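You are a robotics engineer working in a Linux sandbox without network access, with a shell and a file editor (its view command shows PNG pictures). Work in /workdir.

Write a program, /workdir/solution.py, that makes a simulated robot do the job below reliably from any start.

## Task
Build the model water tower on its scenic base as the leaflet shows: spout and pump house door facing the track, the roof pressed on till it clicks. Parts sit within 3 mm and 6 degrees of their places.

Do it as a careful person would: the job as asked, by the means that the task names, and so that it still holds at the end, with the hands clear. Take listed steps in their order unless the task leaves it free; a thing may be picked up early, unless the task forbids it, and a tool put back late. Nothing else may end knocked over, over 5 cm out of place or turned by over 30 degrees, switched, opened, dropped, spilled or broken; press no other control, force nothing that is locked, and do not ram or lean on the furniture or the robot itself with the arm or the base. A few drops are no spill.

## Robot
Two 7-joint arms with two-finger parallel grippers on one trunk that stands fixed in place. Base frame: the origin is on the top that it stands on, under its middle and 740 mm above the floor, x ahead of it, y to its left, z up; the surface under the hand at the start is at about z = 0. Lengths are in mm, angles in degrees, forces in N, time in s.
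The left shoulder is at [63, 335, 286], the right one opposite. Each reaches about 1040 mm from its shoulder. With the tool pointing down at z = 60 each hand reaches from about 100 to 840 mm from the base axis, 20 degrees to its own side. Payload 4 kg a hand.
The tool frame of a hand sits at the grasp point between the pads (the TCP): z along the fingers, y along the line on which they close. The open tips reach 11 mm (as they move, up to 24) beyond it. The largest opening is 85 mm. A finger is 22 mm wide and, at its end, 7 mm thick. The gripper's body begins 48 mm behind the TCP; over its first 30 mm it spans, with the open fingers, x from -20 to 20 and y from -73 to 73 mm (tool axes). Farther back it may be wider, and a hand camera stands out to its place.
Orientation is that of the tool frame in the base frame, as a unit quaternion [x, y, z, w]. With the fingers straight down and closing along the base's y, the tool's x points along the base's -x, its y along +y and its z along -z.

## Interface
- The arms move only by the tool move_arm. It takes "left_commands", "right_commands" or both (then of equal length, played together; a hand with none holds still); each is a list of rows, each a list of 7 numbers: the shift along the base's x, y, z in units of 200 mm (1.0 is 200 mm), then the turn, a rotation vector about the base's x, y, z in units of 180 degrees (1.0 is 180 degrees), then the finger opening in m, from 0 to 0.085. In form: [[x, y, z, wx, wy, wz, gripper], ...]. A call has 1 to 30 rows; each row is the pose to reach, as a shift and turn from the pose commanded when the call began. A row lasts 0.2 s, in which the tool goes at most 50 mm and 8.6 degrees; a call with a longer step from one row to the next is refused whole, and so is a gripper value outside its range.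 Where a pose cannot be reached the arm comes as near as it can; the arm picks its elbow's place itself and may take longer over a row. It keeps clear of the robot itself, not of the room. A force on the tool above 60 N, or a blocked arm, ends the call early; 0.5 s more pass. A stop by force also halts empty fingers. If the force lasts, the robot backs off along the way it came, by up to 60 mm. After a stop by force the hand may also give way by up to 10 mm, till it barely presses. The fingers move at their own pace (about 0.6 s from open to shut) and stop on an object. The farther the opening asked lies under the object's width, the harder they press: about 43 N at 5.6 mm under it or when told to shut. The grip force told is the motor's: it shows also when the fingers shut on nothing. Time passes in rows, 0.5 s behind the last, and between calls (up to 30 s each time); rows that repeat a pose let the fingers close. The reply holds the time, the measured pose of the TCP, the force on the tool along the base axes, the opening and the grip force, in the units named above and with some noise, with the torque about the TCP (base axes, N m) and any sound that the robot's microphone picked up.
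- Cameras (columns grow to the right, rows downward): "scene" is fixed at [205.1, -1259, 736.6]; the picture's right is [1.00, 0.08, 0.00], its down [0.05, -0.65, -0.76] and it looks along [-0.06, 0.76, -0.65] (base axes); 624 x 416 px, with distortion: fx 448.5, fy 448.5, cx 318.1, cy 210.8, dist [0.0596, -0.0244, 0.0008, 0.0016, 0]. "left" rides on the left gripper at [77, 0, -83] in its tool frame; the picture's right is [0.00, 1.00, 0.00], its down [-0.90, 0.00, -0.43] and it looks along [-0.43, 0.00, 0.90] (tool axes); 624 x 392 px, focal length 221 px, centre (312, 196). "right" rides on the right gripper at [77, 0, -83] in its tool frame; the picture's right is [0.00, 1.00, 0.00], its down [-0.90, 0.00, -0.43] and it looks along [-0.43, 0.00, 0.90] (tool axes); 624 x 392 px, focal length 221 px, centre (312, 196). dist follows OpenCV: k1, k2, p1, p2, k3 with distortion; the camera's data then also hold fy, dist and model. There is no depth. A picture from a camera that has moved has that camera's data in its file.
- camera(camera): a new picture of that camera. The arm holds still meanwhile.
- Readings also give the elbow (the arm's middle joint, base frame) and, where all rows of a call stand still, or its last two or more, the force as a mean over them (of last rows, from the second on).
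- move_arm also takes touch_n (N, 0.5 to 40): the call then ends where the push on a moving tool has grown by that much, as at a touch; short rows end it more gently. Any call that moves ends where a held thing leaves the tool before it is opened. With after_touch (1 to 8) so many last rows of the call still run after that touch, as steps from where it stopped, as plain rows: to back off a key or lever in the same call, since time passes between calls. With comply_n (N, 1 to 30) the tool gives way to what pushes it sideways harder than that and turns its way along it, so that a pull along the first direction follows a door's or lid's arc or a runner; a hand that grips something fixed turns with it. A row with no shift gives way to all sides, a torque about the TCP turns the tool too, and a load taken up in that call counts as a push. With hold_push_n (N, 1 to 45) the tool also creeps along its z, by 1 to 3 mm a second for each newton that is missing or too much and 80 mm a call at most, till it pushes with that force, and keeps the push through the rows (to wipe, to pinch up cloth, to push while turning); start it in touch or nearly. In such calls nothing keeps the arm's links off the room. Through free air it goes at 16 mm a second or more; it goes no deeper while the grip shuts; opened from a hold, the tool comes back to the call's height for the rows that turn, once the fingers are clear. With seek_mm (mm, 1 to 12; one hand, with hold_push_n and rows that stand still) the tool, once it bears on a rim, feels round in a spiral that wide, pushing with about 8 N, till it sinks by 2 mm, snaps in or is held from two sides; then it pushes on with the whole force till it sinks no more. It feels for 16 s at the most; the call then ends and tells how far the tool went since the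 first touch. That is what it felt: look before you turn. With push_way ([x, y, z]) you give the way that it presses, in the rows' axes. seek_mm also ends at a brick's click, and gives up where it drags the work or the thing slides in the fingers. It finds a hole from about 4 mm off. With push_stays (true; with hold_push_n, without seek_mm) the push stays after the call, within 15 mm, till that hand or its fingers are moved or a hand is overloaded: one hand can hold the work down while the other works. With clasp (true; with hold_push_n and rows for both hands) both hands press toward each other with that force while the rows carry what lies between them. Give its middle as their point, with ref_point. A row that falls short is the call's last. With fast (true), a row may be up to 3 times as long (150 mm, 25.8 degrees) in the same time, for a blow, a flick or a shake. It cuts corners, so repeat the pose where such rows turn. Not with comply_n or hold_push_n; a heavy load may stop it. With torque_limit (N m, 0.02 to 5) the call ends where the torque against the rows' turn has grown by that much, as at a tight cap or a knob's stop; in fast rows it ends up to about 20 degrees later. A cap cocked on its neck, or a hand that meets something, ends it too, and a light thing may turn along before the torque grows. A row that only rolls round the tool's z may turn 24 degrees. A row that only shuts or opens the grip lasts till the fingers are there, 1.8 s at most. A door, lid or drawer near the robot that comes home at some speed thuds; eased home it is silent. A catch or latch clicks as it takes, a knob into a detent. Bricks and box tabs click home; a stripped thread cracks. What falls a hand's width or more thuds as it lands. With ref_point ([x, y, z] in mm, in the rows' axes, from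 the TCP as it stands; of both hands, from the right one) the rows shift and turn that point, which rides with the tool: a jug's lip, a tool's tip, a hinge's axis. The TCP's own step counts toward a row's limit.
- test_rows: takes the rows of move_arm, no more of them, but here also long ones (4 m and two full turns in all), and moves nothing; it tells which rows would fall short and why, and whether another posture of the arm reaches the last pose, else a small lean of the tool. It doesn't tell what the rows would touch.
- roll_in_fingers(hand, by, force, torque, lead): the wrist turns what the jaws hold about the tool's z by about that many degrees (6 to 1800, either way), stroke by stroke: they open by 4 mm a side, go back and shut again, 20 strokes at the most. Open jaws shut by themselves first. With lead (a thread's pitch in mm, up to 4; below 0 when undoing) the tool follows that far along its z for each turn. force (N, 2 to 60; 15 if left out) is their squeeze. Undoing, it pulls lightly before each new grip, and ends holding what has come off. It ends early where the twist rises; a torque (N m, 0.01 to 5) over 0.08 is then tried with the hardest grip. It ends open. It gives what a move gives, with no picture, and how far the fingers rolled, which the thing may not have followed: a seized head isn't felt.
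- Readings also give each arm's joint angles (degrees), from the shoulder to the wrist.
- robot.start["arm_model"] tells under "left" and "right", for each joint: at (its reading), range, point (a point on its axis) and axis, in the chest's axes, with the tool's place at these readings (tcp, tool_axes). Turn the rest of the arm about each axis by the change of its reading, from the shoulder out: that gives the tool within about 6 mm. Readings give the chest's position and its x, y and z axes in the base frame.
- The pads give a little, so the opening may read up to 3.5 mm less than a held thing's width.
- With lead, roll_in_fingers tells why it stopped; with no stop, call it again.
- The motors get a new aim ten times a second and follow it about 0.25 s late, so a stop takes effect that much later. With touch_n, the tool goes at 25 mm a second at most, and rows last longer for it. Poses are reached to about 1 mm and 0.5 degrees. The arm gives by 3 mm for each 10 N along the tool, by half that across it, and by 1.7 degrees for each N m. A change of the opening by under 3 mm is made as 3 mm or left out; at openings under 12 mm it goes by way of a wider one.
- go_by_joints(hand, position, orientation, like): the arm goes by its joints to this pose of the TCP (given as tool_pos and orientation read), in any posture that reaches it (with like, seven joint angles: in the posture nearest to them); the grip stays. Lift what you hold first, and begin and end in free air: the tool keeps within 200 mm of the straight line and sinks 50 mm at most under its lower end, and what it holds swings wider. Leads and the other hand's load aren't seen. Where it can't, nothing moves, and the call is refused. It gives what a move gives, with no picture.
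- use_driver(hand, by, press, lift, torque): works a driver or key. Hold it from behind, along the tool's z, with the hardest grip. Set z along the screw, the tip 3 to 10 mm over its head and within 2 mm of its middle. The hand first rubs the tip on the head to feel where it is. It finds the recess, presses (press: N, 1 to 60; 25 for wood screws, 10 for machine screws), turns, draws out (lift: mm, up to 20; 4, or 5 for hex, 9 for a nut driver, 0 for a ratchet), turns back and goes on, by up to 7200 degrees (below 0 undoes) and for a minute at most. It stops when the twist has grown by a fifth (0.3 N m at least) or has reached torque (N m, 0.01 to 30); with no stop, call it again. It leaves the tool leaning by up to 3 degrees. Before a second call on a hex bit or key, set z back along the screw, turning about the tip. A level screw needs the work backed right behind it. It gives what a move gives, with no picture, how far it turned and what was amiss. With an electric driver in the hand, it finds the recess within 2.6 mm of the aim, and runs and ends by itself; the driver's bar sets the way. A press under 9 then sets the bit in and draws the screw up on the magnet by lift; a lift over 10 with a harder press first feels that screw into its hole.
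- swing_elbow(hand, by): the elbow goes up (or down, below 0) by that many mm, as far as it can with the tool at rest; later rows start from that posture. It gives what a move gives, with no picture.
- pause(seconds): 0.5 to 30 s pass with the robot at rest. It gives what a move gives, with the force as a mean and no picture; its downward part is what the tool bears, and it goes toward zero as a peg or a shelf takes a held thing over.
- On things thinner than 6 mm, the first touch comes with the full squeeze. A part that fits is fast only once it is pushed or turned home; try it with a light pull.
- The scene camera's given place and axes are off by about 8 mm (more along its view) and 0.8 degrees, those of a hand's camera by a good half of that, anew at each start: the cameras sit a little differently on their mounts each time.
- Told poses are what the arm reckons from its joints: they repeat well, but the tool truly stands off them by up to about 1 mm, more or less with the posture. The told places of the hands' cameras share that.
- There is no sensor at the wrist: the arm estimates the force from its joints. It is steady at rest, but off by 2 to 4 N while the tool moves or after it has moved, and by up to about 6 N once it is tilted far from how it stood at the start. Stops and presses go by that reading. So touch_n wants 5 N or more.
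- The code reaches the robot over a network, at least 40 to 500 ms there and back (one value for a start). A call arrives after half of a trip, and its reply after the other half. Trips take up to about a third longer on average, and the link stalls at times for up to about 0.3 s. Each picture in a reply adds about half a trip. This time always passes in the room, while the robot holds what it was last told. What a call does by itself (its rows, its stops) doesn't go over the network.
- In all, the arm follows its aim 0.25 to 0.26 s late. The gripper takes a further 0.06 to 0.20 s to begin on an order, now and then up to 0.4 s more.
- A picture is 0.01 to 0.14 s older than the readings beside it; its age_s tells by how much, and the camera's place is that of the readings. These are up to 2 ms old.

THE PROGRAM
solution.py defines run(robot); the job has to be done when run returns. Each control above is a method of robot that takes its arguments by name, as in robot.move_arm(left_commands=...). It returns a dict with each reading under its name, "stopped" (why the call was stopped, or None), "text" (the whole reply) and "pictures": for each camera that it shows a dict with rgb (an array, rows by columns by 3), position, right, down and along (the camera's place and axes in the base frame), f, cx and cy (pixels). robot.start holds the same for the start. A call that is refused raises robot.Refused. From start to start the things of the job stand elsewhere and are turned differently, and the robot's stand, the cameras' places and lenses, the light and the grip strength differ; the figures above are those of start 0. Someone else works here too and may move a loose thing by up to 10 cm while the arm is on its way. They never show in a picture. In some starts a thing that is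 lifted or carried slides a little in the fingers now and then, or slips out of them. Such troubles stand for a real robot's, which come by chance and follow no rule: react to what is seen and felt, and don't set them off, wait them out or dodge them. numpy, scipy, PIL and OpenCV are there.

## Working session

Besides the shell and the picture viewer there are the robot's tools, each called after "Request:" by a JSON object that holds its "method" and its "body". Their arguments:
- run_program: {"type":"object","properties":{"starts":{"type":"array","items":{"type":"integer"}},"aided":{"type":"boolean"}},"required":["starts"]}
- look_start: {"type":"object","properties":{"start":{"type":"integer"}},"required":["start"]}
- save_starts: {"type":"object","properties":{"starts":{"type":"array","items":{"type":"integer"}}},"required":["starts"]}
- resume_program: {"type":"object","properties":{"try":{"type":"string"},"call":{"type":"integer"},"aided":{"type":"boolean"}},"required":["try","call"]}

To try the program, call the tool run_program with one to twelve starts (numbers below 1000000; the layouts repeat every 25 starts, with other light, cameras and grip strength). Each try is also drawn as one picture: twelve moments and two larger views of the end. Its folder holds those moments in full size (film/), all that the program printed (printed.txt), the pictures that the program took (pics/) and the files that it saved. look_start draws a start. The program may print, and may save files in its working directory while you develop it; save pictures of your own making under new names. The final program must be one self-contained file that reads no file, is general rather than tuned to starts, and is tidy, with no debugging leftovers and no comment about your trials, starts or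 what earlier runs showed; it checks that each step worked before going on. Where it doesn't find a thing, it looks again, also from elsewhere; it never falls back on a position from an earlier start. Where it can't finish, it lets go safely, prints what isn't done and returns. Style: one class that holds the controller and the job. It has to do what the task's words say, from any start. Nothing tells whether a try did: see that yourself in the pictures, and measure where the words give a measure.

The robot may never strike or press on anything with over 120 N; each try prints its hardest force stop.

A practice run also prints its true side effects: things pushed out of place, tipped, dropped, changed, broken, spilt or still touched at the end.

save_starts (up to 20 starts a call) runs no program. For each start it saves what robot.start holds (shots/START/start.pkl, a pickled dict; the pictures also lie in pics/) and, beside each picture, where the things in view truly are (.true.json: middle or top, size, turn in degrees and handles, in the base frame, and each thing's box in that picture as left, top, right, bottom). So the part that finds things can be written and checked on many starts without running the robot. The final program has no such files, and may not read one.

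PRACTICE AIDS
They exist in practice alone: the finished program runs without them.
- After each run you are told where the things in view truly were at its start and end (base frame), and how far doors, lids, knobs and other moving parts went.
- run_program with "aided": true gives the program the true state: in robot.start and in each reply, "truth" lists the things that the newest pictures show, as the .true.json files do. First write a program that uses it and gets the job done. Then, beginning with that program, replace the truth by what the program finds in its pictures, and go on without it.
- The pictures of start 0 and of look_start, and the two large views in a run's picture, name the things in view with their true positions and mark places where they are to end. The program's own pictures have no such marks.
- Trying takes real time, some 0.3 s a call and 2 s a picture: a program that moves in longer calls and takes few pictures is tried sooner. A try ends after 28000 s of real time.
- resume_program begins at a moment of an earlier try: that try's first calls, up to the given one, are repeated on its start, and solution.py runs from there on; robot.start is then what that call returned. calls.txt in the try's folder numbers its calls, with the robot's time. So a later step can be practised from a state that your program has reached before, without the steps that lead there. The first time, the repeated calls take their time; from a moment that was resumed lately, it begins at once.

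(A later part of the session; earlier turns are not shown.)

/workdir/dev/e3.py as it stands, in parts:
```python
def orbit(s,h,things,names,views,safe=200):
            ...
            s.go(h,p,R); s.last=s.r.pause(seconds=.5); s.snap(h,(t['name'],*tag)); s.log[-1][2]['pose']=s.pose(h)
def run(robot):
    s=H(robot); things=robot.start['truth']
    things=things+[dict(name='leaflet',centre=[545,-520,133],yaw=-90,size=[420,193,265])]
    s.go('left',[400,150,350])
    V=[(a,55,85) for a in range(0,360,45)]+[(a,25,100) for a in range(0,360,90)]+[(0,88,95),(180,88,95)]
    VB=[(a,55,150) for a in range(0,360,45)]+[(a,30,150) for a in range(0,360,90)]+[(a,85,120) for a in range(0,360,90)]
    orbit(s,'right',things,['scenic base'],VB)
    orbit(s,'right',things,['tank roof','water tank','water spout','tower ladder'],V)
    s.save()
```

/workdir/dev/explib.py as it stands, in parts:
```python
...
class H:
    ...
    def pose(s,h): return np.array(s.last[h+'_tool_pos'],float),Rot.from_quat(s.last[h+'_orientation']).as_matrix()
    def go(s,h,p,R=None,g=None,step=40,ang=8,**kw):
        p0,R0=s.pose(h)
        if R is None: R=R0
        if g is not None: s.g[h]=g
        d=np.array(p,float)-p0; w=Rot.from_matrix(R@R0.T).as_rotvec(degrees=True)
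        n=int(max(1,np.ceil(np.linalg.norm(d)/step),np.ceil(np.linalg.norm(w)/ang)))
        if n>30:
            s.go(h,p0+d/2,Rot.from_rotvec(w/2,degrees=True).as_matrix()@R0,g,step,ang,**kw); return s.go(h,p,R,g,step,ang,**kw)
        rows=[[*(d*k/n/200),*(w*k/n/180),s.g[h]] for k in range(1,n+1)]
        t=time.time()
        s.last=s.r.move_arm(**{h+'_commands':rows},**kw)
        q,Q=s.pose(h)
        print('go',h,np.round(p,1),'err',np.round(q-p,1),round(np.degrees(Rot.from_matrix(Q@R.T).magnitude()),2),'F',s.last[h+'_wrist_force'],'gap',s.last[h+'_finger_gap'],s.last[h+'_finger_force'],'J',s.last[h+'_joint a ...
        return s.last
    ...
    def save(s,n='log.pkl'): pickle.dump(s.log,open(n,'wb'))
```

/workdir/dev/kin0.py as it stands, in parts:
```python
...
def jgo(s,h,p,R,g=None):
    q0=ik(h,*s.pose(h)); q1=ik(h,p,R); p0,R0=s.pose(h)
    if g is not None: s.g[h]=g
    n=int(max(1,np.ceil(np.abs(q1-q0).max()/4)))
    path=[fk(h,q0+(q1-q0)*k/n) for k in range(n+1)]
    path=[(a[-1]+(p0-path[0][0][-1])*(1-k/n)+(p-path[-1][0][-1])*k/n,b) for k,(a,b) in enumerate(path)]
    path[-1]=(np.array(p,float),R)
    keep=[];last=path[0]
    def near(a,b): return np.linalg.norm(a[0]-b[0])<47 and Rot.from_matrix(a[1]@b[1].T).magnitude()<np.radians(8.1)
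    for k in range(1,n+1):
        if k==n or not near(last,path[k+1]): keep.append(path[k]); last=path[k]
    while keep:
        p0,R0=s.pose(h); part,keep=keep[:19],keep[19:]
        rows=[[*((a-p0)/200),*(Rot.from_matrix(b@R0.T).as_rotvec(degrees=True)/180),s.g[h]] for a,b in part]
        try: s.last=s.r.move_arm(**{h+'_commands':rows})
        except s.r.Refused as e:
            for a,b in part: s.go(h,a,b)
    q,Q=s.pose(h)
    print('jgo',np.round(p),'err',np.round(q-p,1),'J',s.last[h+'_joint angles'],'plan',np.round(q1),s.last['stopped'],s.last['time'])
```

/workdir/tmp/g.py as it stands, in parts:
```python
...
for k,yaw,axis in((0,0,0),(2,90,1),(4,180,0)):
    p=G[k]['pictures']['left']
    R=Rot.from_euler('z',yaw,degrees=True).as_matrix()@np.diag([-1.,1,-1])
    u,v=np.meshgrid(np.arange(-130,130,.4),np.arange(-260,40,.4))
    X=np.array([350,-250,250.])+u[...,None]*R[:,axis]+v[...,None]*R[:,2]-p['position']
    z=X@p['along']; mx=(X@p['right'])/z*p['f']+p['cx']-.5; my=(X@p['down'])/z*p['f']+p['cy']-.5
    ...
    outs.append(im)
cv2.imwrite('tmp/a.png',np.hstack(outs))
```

Request:
{"method": "run_program", "body": {"starts": [0], "aided": true}}

```text
start 0: the program ran to its end; ended at 554 s after 419 calls; force stops 0; side effects: none; picture: runs/006_start0/film.png
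truly, at the start (base frame, mm): scenic base middle [232.0, -561.0, 11.0], turned 8.0 degrees; timber bent middle [319.0, -352.0, 34.0], turned -87.0 degrees; timber bent middle [236.0, -294.0, 34.0], turned -84.0 degrees; pipe housing middle [276.0, -438.0, 31.0], turned -177.0 degrees; tower ladder middle [94.0, -635.0, 59.0], turned -79.0 degrees; pump house middle [461.0, -754.0, 26.0], turned -167.0 degrees; tank platform middle [188.0, -379.0, 8.0], turned -64.0 degrees; water tank middle [309.0, -691.0, 25.0], turned 172.0 degrees; water spout middle [81.0, -595.0, 25.0], turned -167.0 degrees; tank roof middle [216.0, -814.0, 16.0], turned 55.0 degrees; helix leaflet middle [619.0, 165.0, 133.0], turned -90.0 degrees; track curve middle [352.0, -61.0, 20.0], turned -90.0 degrees; track curve middle [352.0, -125.0, 20.0], turned -90.0 degrees; track curve middle [352.0, -189.0, 20.0], turned -90.0 degrees; white spacer middle [187.0, -35.0, 19.0], turned -90.0 degrees; white spacer middle [187.0, -83.0, 19.0], turned -90.0 degrees
truly, at the end (base frame, mm): scenic base middle [232.0, -561.0, 11.0], turned 8.0 degrees; timber bent middle [319.0, -352.0, 34.0], turned -87.0 degrees; timber bent middle [236.0, -294.0, 34.0], turned -84.0 degrees; pipe housing middle [276.0, -438.0, 31.0], turned -177.0 degrees; tower ladder middle [94.0, -635.0, 59.0], turned -79.0 degrees; pump house middle [461.0, -754.0, 26.0], turned -167.0 degrees; water tank middle [309.0, -691.0, 25.0], turned 172.0 degrees; water spout middle [81.0, -595.0, 25.0], turned -167.0 degrees; tank roof middle [216.0, -814.0, 16.0], turned 55.0 degrees; helix leaflet middle [619.0, 165.0, 133.0], turned -90.0 degrees; track curve middle [352.0, -61.0, 20.0], turned -90.0 degrees; white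 spacer middle [187.0, -35.0, 19.0], turned -90.0 degrees; track curve middle [352.0, -125.0, 20.0], turned -90.0 degrees
75.4, 44.1] None t 520.2 [] 0.5
go right [ 214.9 -799.7  200.9] err [-0.1 -0.6 -0.2] 0.46 F [-2.6, 1.8, 0.6] gap 85.1 0.2 J [-78.0, 35.9, -43.3, 103.0, 67.6, 72.6, 49.2] None t 521.3 [] 0.5
go right [ 229.6 -794.6  200. ] err [0.7 1.3 0.1] 0.58 F [-1.2, -2.1, 1.8] gap 85.1 0.1 J [-77.4, 35.4, -45.5, 106.9, 72.0, 71.3, 51.4] None t 522.4 [] 0.5
jgo [ 230. -795.  200.] err [0.7 1.3 0.1] J [-77.4, 35.4, -45.5, 106.9, 72.0, 71.3, 51.4] plan [-47.  27.   0. 108.  54.  50.  64.] None 522.4
go right [ 229.6 -794.6   64.3] err [-0.5 -0.6 -0.1] 0.15 F [-2.2, 0.6, 2.1] gap 85.1 0.0 J [-72.1, 50.7, -37.1, 112.1, 87.5, 65.7, 31.5] None t 523.8 [] 0.7
go right [ 229.1 -795.2  200. ] err [-0.3 -0.4  0.2] 0.18 F [-0.4, 0.6, 1.4] gap 85.1 0.2 J [-78.3, 35.2, -45.6, 106.6, 71.5, 70.5, 52.4] None t 526.8 [] 0.8
jgo [ 161. -824.  200.] err [-0.2  0.1 -0.5] J [-86.9, 42.3, -40.6, 80.7, 47.3, 83.3, 47.7] plan [-64.  36.   0.  82.  25.  71.  64.] None 529.1
go right [ 161.1 -823.7   42. ] err [ 1.2 -0.1 -0.2] 0.23 F [-0.6, 2.7, 0.0] gap 85.1 0.1 J [-84.1, 55.2, -35.0, 89.0, 57.2, 67.7, 34.5] None t 530.6 [] 1.0
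go right [ 161.9 -823.9  200. ] err [ 0.1  0.6 -0.8] 0.0 F [-0.9, -0.2, -0.2] gap 85.1 0.2 J [-86.8, 42.3, -41.0, 81.2, 47.9, 83.1, 47.3] None t 534.4 [] 1.0
jgo [ 184. -860.  200.] err [-0.1  0.1  0.6] J [-96.0, 39.0, -50.8, 92.8, 59.8, 65.8, 80.0] plan [-65.  29.   0.  94.  29.  48. 102.] None 537.9
go right [ 184.  -859.7   42. ] err [ 0.2 -0.1 -0.4] 0.25 F [-0.2, 0.0, 0.3] gap 85.1 0.1 J [-89.8, 52.9, -40.4, 100.9, 78.0, 53.6, 59.6] None t 539.5 [] 0.8
go right [ 184.  -859.8  200. ] err [-0.4  0.1  0.8] 0.11 F [0.1, -0.3, -0.3] gap 85.1 0.0 J [-96.0, 39.2, -51.2, 92.7, 60.1, 66.3, 79.8] None t 542.4 [] 0.7
jgo [ 170. -879.  200.] err [ 0.4 -0.4 -1. ] J [-103.6, 48.8, -56.9, 73.1, 44.6, 77.6, 103.0] plan [-77.  37.   0.  75.   4.  66. 130.] None 543.6
go right [ 170.1 -879.5   34.2] err [-0.   0.8 -0. ] 0.23 F [-1.0, -1.0, 0.2] gap 85.1 0.1 J [-102.4, 60.2, -49.5, 84.1, 55.4, 58.8, 93.2] None t 545.4 [] 0.8
go right [ 169.9 -879.   200. ] err [ 1.  -0.3 -0.1] 0.16 F [-0.8, 0.2, -1.7] gap 85.1 0.1 J [-104.1, 48.5, -57.3, 73.7, 44.6, 77.0, 102.7] None t 548.7 [] 0.8
jgo [ 226. -869.  200.] err [-0.8  0.4  0. ] J [-109.6, 42.3, -65.1, 98.7, 64.5, 52.6, 120.5] plan [-71.  26.   0. 100.   8.  30. 165.] None 551.1
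go right [ 225.7 -868.9   42. ] err [ 0.5 -0.6 -0.5] 0.34 F [-1.4, -2.0, -0.3] gap 85.1 0.0 J [-102.1, 55.0, -49.8, 107.1, 91.8, 39.4, 96.2] None t 552.8 [] 0.8
```

```bash
cd /workdir; cat > tmp/crops.py <<'E'
import pickle,cv2,numpy as np,sys
run,name,half,sc=sys.argv[1],sys.argv[2],int(sys.argv[3]),float(sys.argv[4])
sel=[int(a) for a in sys.argv[5].split(',')] if len(sys.argv)>5 else None
L=pickle.load(open(f'runs/{run}/log.pkl','rb'))
ims=[]
for i,(tag,h,r) in enumerate(L):
    if tag[0]!=name or (sel and i not in sel): continue
    p=r['pictures'][h]; ts=[t for t in r['truth'] if t['name']==name]
    t=min(ts,key=lambda t:np.linalg.norm(np.array(t['centre'])-p['position']))
    X=np.array(t['centre'])-p['position']; u=int(X@p['right']/(X@p['along'])*p['f']+p['cx']); v=int(X@p['down']/(X@p['along'])*p['f']+p['cy'])
    im=cv2.copyMakeBorder(p['rgb'][:,:,::-1],300,300,300,300,0)[v+300-half:v+300+half,u+300-half:u+300+half]
    im=cv2.resize(im[::-1,::-1],None,fx=sc,fy=sc,interpolation=cv2.INTER_CUBIC); im=(255*(im/255.)**.75).astype('u1')
    cv2.putText(im,f'{i} {tag[1:]}',(3,15),0,.5,(0,255,255)); ims.append(im)
n=max(1,min(len(ims),1900//ims[0].shape[1]))
while len(ims)%n: ims.append(ims[0]*0)
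cv2.imwrite('tmp/a.png',np.vstack([np.hstack(ims[k:k+n]) for k in range(0,len(ims),n)]))
E
python3 - <<'E'
import pickle
L=pickle.load(open('/workdir/runs/006_start0/log.pkl','rb'))
print([(i,t[0][:9],*t[1:]) for i,(t,h,r) in enumerate(L)])
E
python3 tmp/crops.py 006_start0 'water spout' 75 2.5; cp tmp/a.png tmp/b.png;  python3 tmp/crops.py 006_start0 'scenic base' 190 2.4 1,5,9,13
```

```text
[(0, 'scenic ba', 180, 85, 120), (1, 'scenic ba', 180, 55, 150), (2, 'scenic ba', 225, 55, 150), (3, 'scenic ba', 270, 85, 120), (4, 'scenic ba', 270, 55, 150), (5, 'scenic ba', 270, 30, 150), (6, 'scenic ba', 180, 30, 150), (7, 'scenic ba', 315, 55, 150), (8, 'scenic ba', 0, 30, 150), (9, 'scenic ba', 0, 55, 150), (10, 'scenic ba', 0, 85, 120), (11, 'scenic ba', 45, 55, 150), (12, 'scenic ba', 90, 85, 120), (13, 'tower lad', 180, 88, 95), (14, 'tower lad', 225, 55, 85), (15, 'tower lad', 270, 55, 85), (16, 'tower lad', 270, 25, 100), (17, 'tower lad', 315, 55, 85), (18, 'tower lad', 0, 25, 100), (19, 'tower lad', 0, 55, 85), (20, 'tower lad', 90, 25, 100), (21, 'tower lad', 45, 55, 85), (22, 'tower lad', 90, 55, 85), (23, 'tower lad', 0, 88, 95), (24, 'tower lad', 135, 55, 85), (25, 'water tan', 0, 88, 95), (26, 'water tan', 0, 55, 85), (27, 'water tan', 315, 55, 85), (28, 'water tan', 45, 55, 85), (29, 'water tan', 90, 55, 85), (30, 'water tan', 90, 25, 100), (31, 'water tan', 0, 25, 100), (32, 'water tan', 135, 55, 85), (33, 'water tan', 270, 25, 100), (34, 'water tan', 180, 25, 100), (35, 'water tan', 180, 55, 85), (36, 'water tan', 180, 88, 95), (37, 'water tan', 225, 55, 85), (38, 'water tan', 270, 55, 85), (39, 'water spo', 0, 88, 110), (40, 'water spo', 0, 55, 100), (41, 'water spo', 180, 25, 100), (42, 'water spo', 45, 55, 100), (43, 'water spo', 0, 25, 100), (44, 'water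 spo', 90, 25, 150), (45, 'water spo', 90, 55, 135), (46, 'water spo', 180, 55, 85), (47, 'water spo', 135, 55, 115), (48, 'water spo', 180, 88, 95), (49, 'tank roof', 90, 55, 85), (50, 'tank roof', 135, 55, 85), (51, 'tank roof', 180, 88, 95), (52, 'tank roof', 180, 55, 85), (53, 'tank roof', 180, 25, 100), (54, 'tank roof', 90, 25, 100), (55, 'tank roof', 225, 55, 85), (56, 'tank roof', 270, 25, 100), (57, 'tank roof', 270, 55, 85), (58, 'tank roof', 0, 25, 150), (59, 'tank roof', 315, 55, 85), (60, 'tank roof', 0, 55, 85), (61, 'tank roof', 0, 88, 95), (62, 'tank roof', 45, 55, 85)]
```

View /workdir/tmp/b.png

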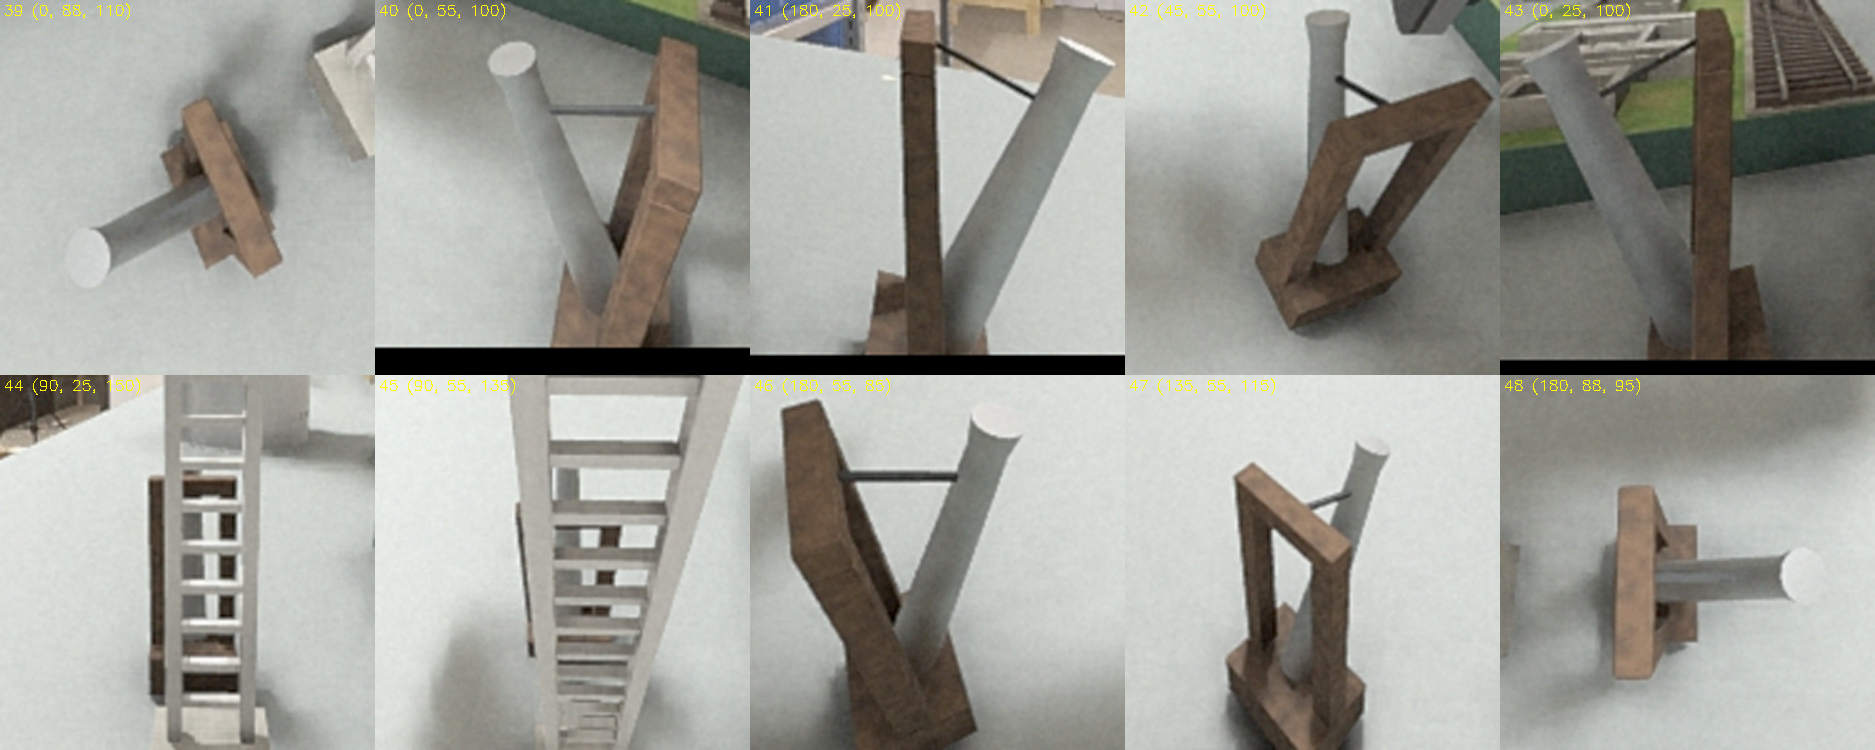

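View /workdir/tmp/a.png

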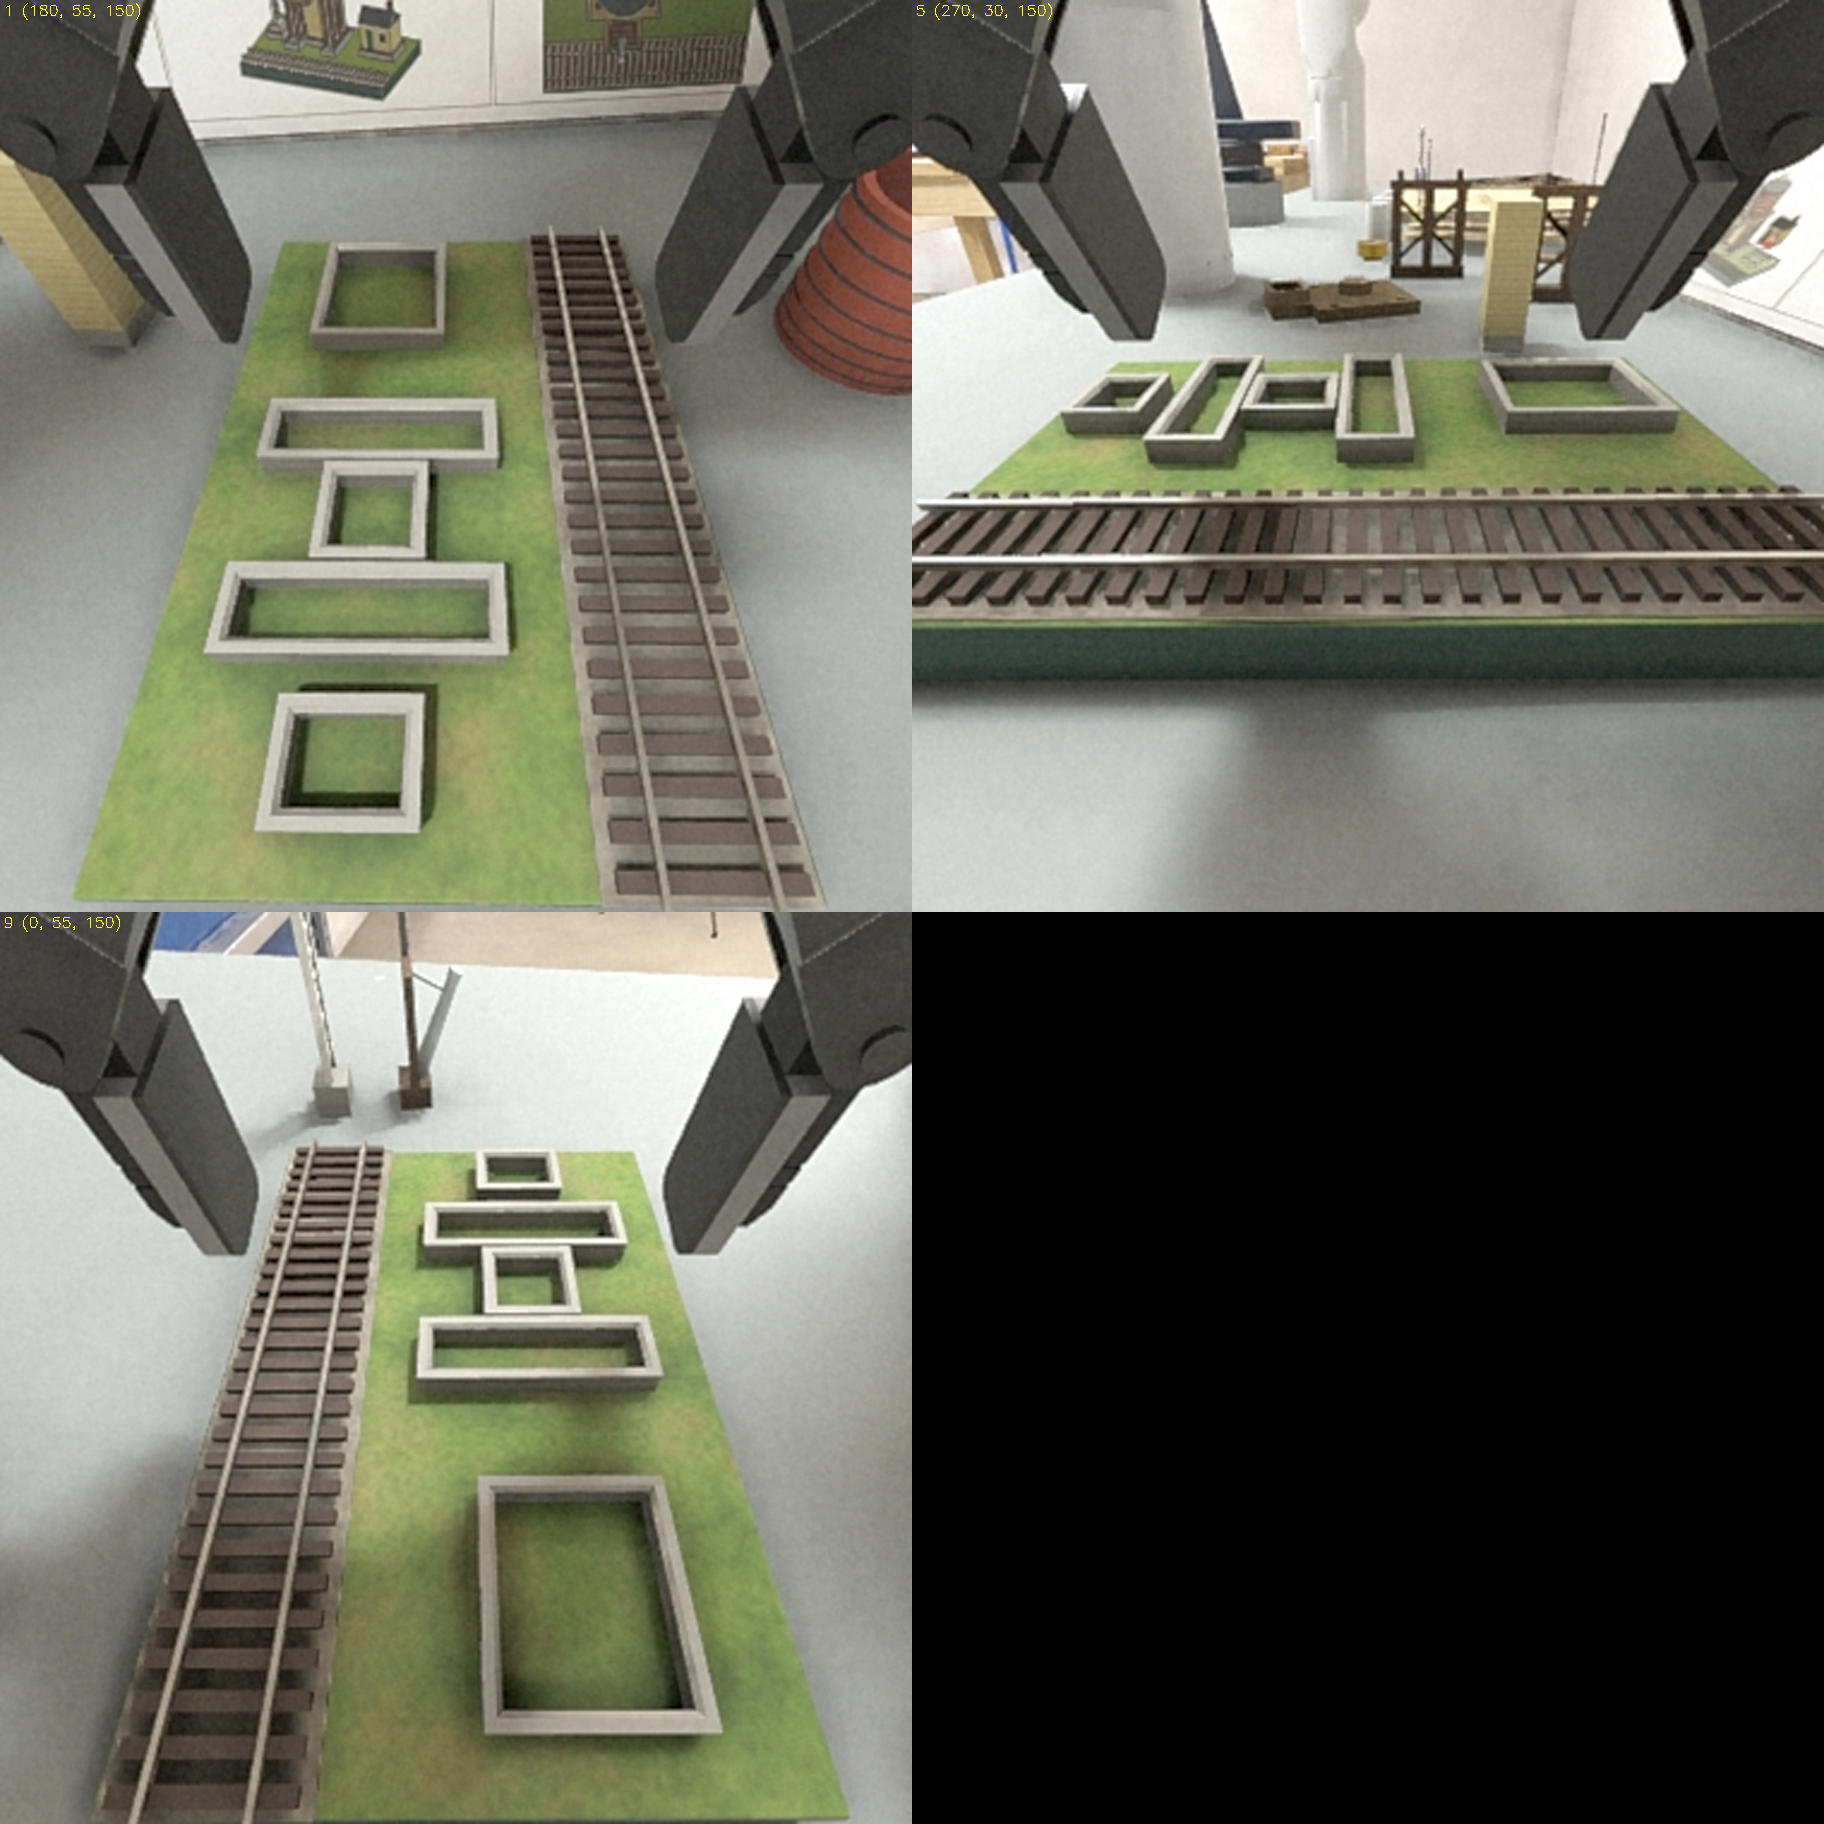

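```bash
cd /workdir; python3 - <<'E'
s=open('dev/e3.py').read()
s=s[:s.index('def run')]+'''def run(robot):
    s=H(robot); things=robot.start['truth']
    V=[(a,55,80) for a in range(0,360,45)]+[(a,25,90) for a in range(0,360,90)]+[(0,88,85),(180,88,85)]
    if s.pose('left')[0][1]>300:
        orbit(s,'left',things,['tank platform','timber bent','pipe housing'],V)
    else:
        things=things+[dict(name='leaflet',centre=[545,-520,133],yaw=-90,size=[420,193,265])]
        orbit(s,'right',things,['pump house','water spout','scenic base'],V)
    s.save()
'''
open('dev/e4.py','w').write(s)
E
sed -i "s/^        print('go',h/        if np.abs(q-p).max()>2.5 or s.last['stopped']: print('go',h/" dev/explib.py; sed -i "s/^    print('jgo'/    if np.abs(q-p).max()>2.5: print('jgo'/" dev/kin0.py
cat dev/explib.py dev/kin0.py dev/e4.py > solution.py
```

```text
(no output)
```

Request:
{"method": "run_program", "body": {"starts": [13,12], "aided": true}}

```text
start 13: the program ran to its end; ended at 503 s after 292 calls; force stops 0; side effects: none; picture: runs/007_start13/film.png
truly, at the start (base frame, mm): scenic base middle [215.0, 404.0, 11.0], turned -41.0 degrees; timber bent middle [340.0, 460.0, 34.0], turned -127.0 degrees; timber bent middle [427.0, 411.0, 34.0], turned -145.0 degrees; pipe housing middle [464.0, 480.0, 31.0], turned 33.0 degrees; tower ladder middle [220.0, 243.0, 59.0], turned -134.0 degrees; pump house middle [95.0, 504.0, 26.0], turned 168.0 degrees; tank platform middle [308.0, 628.0, 8.0], turned -180.0 degrees; water tank middle [306.0, 232.0, 25.0], turned -16.0 degrees; water spout middle [457.0, 332.0, 25.0], turned -35.0 degrees; tank roof middle [214.0, 162.0, 16.0], turned 20.0 degrees; water tower leaflet middle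 [508.0, 135.0, 133.0], turned -130.0 degrees; track curve middle [611.0, 537.0, 20.0], turned -135.0 degrees; thumb nut middle [468.0, 624.0, 7.0], turned 45.0 degrees; white spacer middle [501.0, 660.0, 19.0], turned -135.0 degrees; track curve middle [656.0, 582.0, 20.0], turned -135.0 degrees; white spacer middle [535.0, 694.0, 19.0], turned -135.0 degrees
truly, at the end (base frame, mm): scenic base middle [215.0, 404.0, 11.0], turned -41.0 degrees; timber bent middle [340.0, 460.0, 34.0], turned -127.0 degrees; timber bent middle [427.0, 411.0, 34.0], turned -145.0 degrees; pipe housing middle [464.0, 480.0, 31.0], turned 33.0 degrees; tower ladder middle [220.0, 243.0, 59.0], turned -134.0 degrees; pump house middle [95.0, 504.0, 26.0], turned 168.0 degrees; tank platform middle [308.0, 628.0, 8.0], turned -180.0 degrees; water tank middle [306.0, 232.0, 25.0], turned -16.0 degrees; water spout middle [457.0, 332.0, 25.0], turned -35.0 degrees; tank roof middle [214.0, 162.0, 16.0], turned 20.0 degrees; thumb nut middle [468.0, 624.0, 7.0], turned 45.0 degrees; water tower leaflet middle [508.0, 135.0, 133.0], turned -130.0 degrees; white spacer middle [501.0, 660.0, 19.0], turned -135.0 degrees; white spacer middle [535.0, 694.0, 19.0], turned -135.0 degrees; white spacer middle [569.0, 728.0, 19.0], turned -135.0 degrees; track curve middle [611.0, 537.0, 20.0], turned -135.0 degrees

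start 12: the program ran to its end; ended at 313 s after 224 calls; force stops 0; side effects: none; picture: runs/007_start12/film.png
truly, at the start (base frame, mm): scenic base middle [240.0, -510.0, 11.0], turned -90.0 degrees; timber bent middle [250.0, -369.0, 34.0], turned -113.0 degrees; timber bent middle [355.0, -417.0, 34.0], turned -61.0 degrees; pipe housing middle [125.0, -383.0, 31.0], turned 120.0 degrees; tower ladder middle [229.0, -632.0, 59.0], turned -67.0 degrees; pump house middle [87.0, -779.0, 26.0], turned 99.0 degrees; tank platform middle [70.0, -556.0, 8.0], turned 117.0 degrees; water tank middle [355.0, -598.0, 25.0], turned 96.0 degrees; water spout middle [344.0, -534.0, 25.0], turned 64.0 degrees; tank roof middle [92.0, -661.0, 16.0], turned -33.0 degrees; helix leaflet middle [619.0, 165.0, 133.0], turned -90.0 degrees; track curve middle [352.0, -61.0, 20.0], turned -90.0 degrees; track curve middle [352.0, -125.0, 20.0], turned -90.0 degrees; track curve middle [352.0, -189.0, 20.0], turned -90.0 degrees
truly, at the end (base frame, mm): scenic base middle [240.0, -510.0, 11.0], turned -90.0 degrees; timber bent middle [250.0, -369.0, 34.0], turned -113.0 degrees; timber bent middle [355.0, -417.0, 34.0], turned -61.0 degrees; pipe housing middle [125.0, -383.0, 31.0], turned 120.0 degrees; tower ladder middle [229.0, -632.0, 59.0], turned -67.0 degrees; pump house middle [87.0, -779.0, 26.0], turned 99.0 degrees; tank platform middle [70.0, -556.0, 8.0], turned 117.0 degrees; water tank middle [355.0, -598.0, 25.0], turned 96.0 degrees; water spout middle [344.0, -534.0, 25.0], turned 64.0 degrees; tank roof middle [92.0, -661.0, 16.0], turned -33.0 degrees; water tower leaflet middle [551.0, -503.0, 133.0], turned -77.0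 degrees; helix leaflet middle [619.0, 165.0, 133.0], turned -90.0 degrees; track curve middle [352.0, -61.0, 20.0], turned -90.0 degrees; track curve middle [352.0, -125.0, 20.0], turned -90.0 degrees; thumb nut middle [189.0, -228.0, 7.0], turned 90.0 degrees; track curve middle [352.0, -189.0, 20.0], turned -90.0 degrees
```

```bash
cd /workdir; python3 - <<'E'
import pickle
for r in ('007_start13','007_start12'):
    L=pickle.load(open(f'/workdir/runs/{r}/log.pkl','rb'))
    print(' '.join(f'{i}:{t[0].split()[1][:4]},{t[1]},{t[2]},{t[3]}' for i,(t,h,r) in enumerate(L)))
E
python3 tmp/crops.py 007_start13 'tank platform' 125 1.5; cp tmp/a.png tmp/b.png;  python3 tmp/crops.py 007_start12 'pump house' 105 1.5
```

```text
0:bent,315,55,95 1:bent,180,88,100 2:bent,270,55,80 3:bent,225,55,80 4:bent,180,55,80 5:bent,180,25,90 6:bent,270,25,90 7:bent,135,55,80 8:bent,90,25,140 9:bent,90,55,80 10:bent,45,55,80 11:bent,0,55,95 12:bent,0,88,85 13:bent,270,55,80 14:bent,225,55,80 15:bent,180,25,105 16:bent,180,88,85 17:bent,270,25,90 18:bent,315,55,80 19:bent,180,55,80 20:bent,135,55,80 21:bent,90,55,80 22:bent,90,25,105 23:bent,45,55,80 24:bent,0,55,80 25:bent,0,88,85 26:hous,90,55,80 27:hous,135,55,80 28:hous,45,55,95 29:hous,0,88,100 30:hous,90,25,90 31:hous,0,55,95 32:hous,0,25,90 33:hous,315,55,80 34:hous,270,25,90 35:hous,270,55,80 36:hous,180,55,80 37:hous,225,55,80 38:hous,180,88,100 39:plat,0,88,100 40:plat,0,55,80 41:plat,315,55,80 42:plat,270,55,80 43:plat,270,25,90 44:plat,45,55,80 45:plat,90,25,90 46:plat,225,55,80 47:plat,0,25,90 48:plat,180,25,90 49:plat,180,55,80 50:plat,90,55,80 51:plat,135,55,80 52:plat,180,88,100
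0:base,0,55,80 1:base,315,55,80 2:base,45,55,80 3:base,135,55,80 4:base,270,25,140 5:base,90,55,80 6:base,90,25,140 7:base,180,88,115 8:hous,0,88,85 9:hous,45,55,80 10:hous,0,55,80 11:hous,90,55,80 12:hous,90,25,90 13:hous,135,55,80 14:hous,180,25,90 15:hous,180,55,80 16:hous,180,88,100 17:hous,225,55,80 18:hous,270,25,90 19:hous,270,55,80 20:hous,315,55,80 21:spou,180,88,100 22:spou,135,55,80 23:spou,180,55,80 24:spou,90,55,80 25:spou,225,55,80 26:spou,180,25,105 27:spou,270,55,80 28:spou,0,25,90 29:spou,45,55,95 30:spou,0,55,80 31:spou,315,55,80 32:spou,0,88,135
```

View /workdir/tmp/b.png

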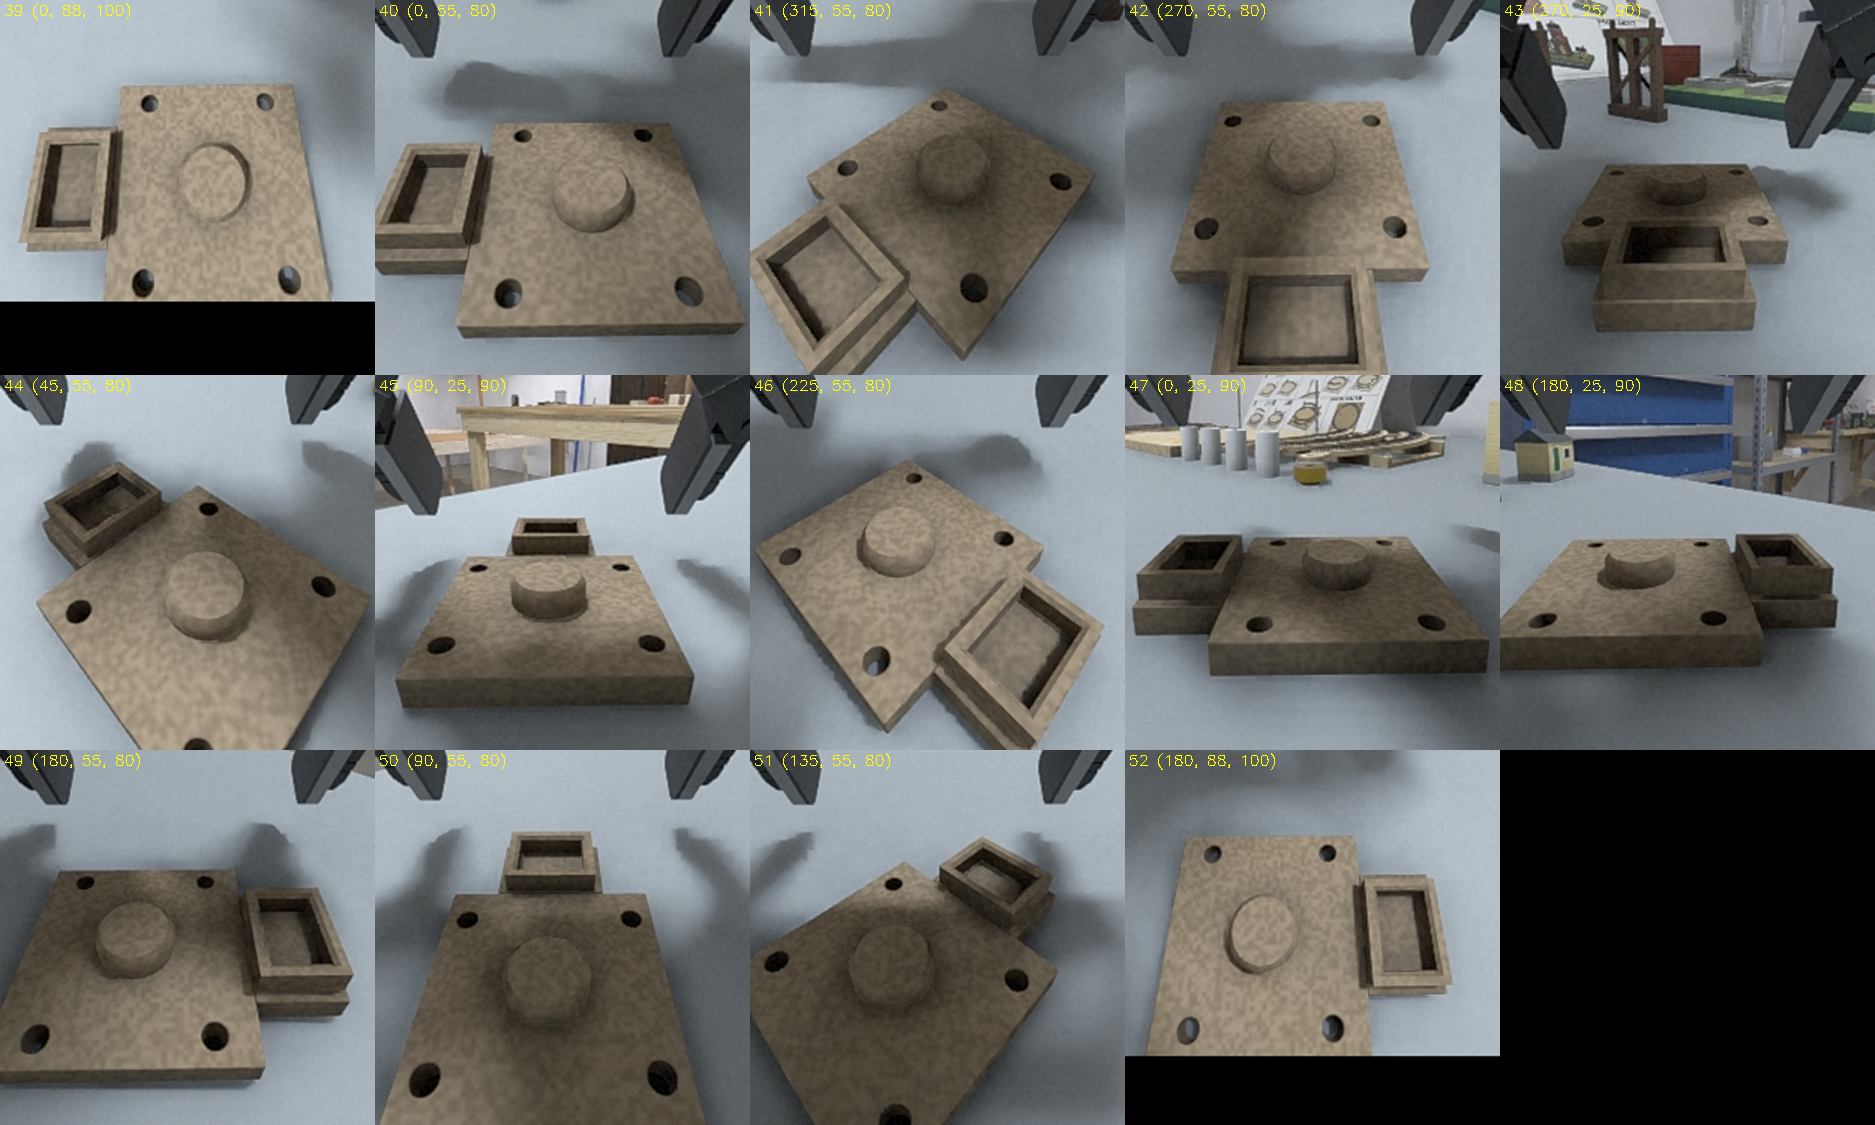

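View /workdir/tmp/a.png

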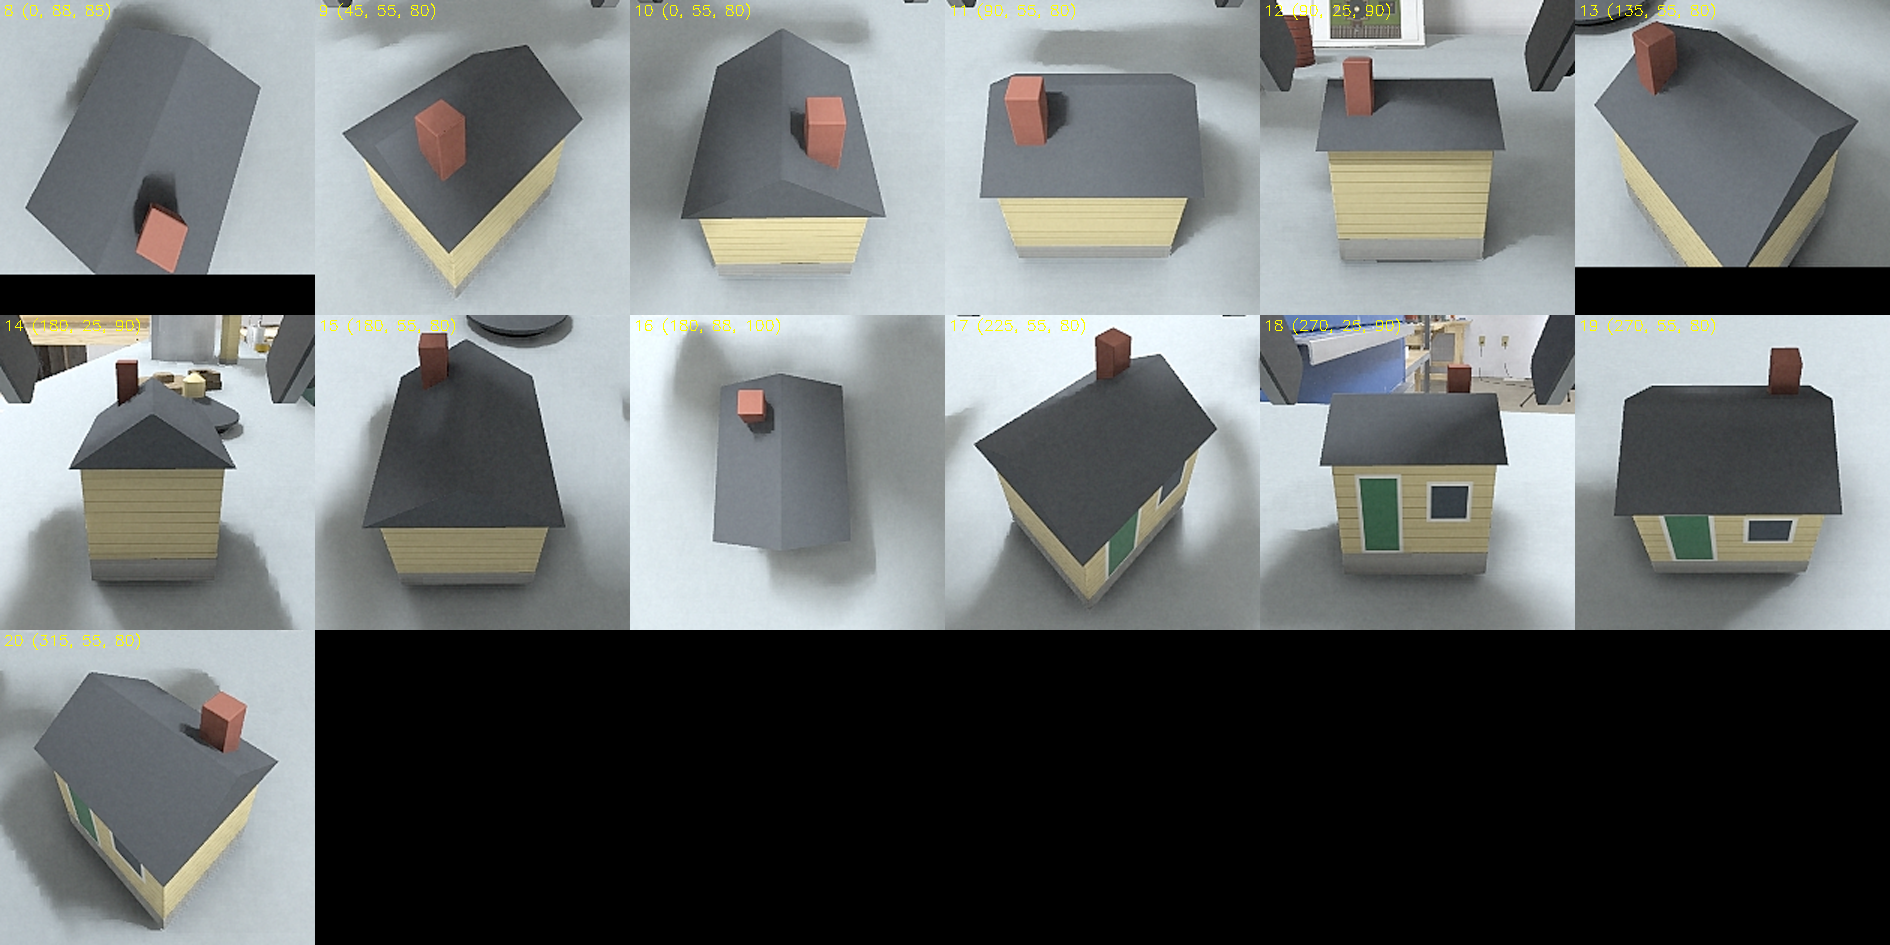

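```bash
cd /workdir; python3 tmp/crops.py 007_start13 'timber bent' 110 1.7 14,15,17,19,25; cp tmp/a.png tmp/b1.png; python3 tmp/crops.py 006_start0 'water tank' 110 1.7 25,26,30,36; cp tmp/a.png tmp/b2.png;  python3 tmp/crops.py 006_start0 'tank roof' 110 1.7 51,52,53,58; cp tmp/a.png tmp/b3.png; python3 tmp/crops.py 006_start0 'tower ladder' 187 1 13,16,17,18,19; cp tmp/a.png tmp/b4.png; python3 tmp/crops.py 007_start13 'pipe housing' 110 1.7 27,30; cp tmp/a.png tmp/b5.png; python3 -c "
import cv2,numpy as np
b=[cv2.imread(f'tmp/b{i}.png') for i in range(1,6)]
cv2.imwrite('tmp/a.png',np.vstack([b[0],np.hstack([b[1],b[4][:,:374]]),np.hstack([b[2],b[4][:,374:]]),b[3]]))"
```

```text
(no output)
```

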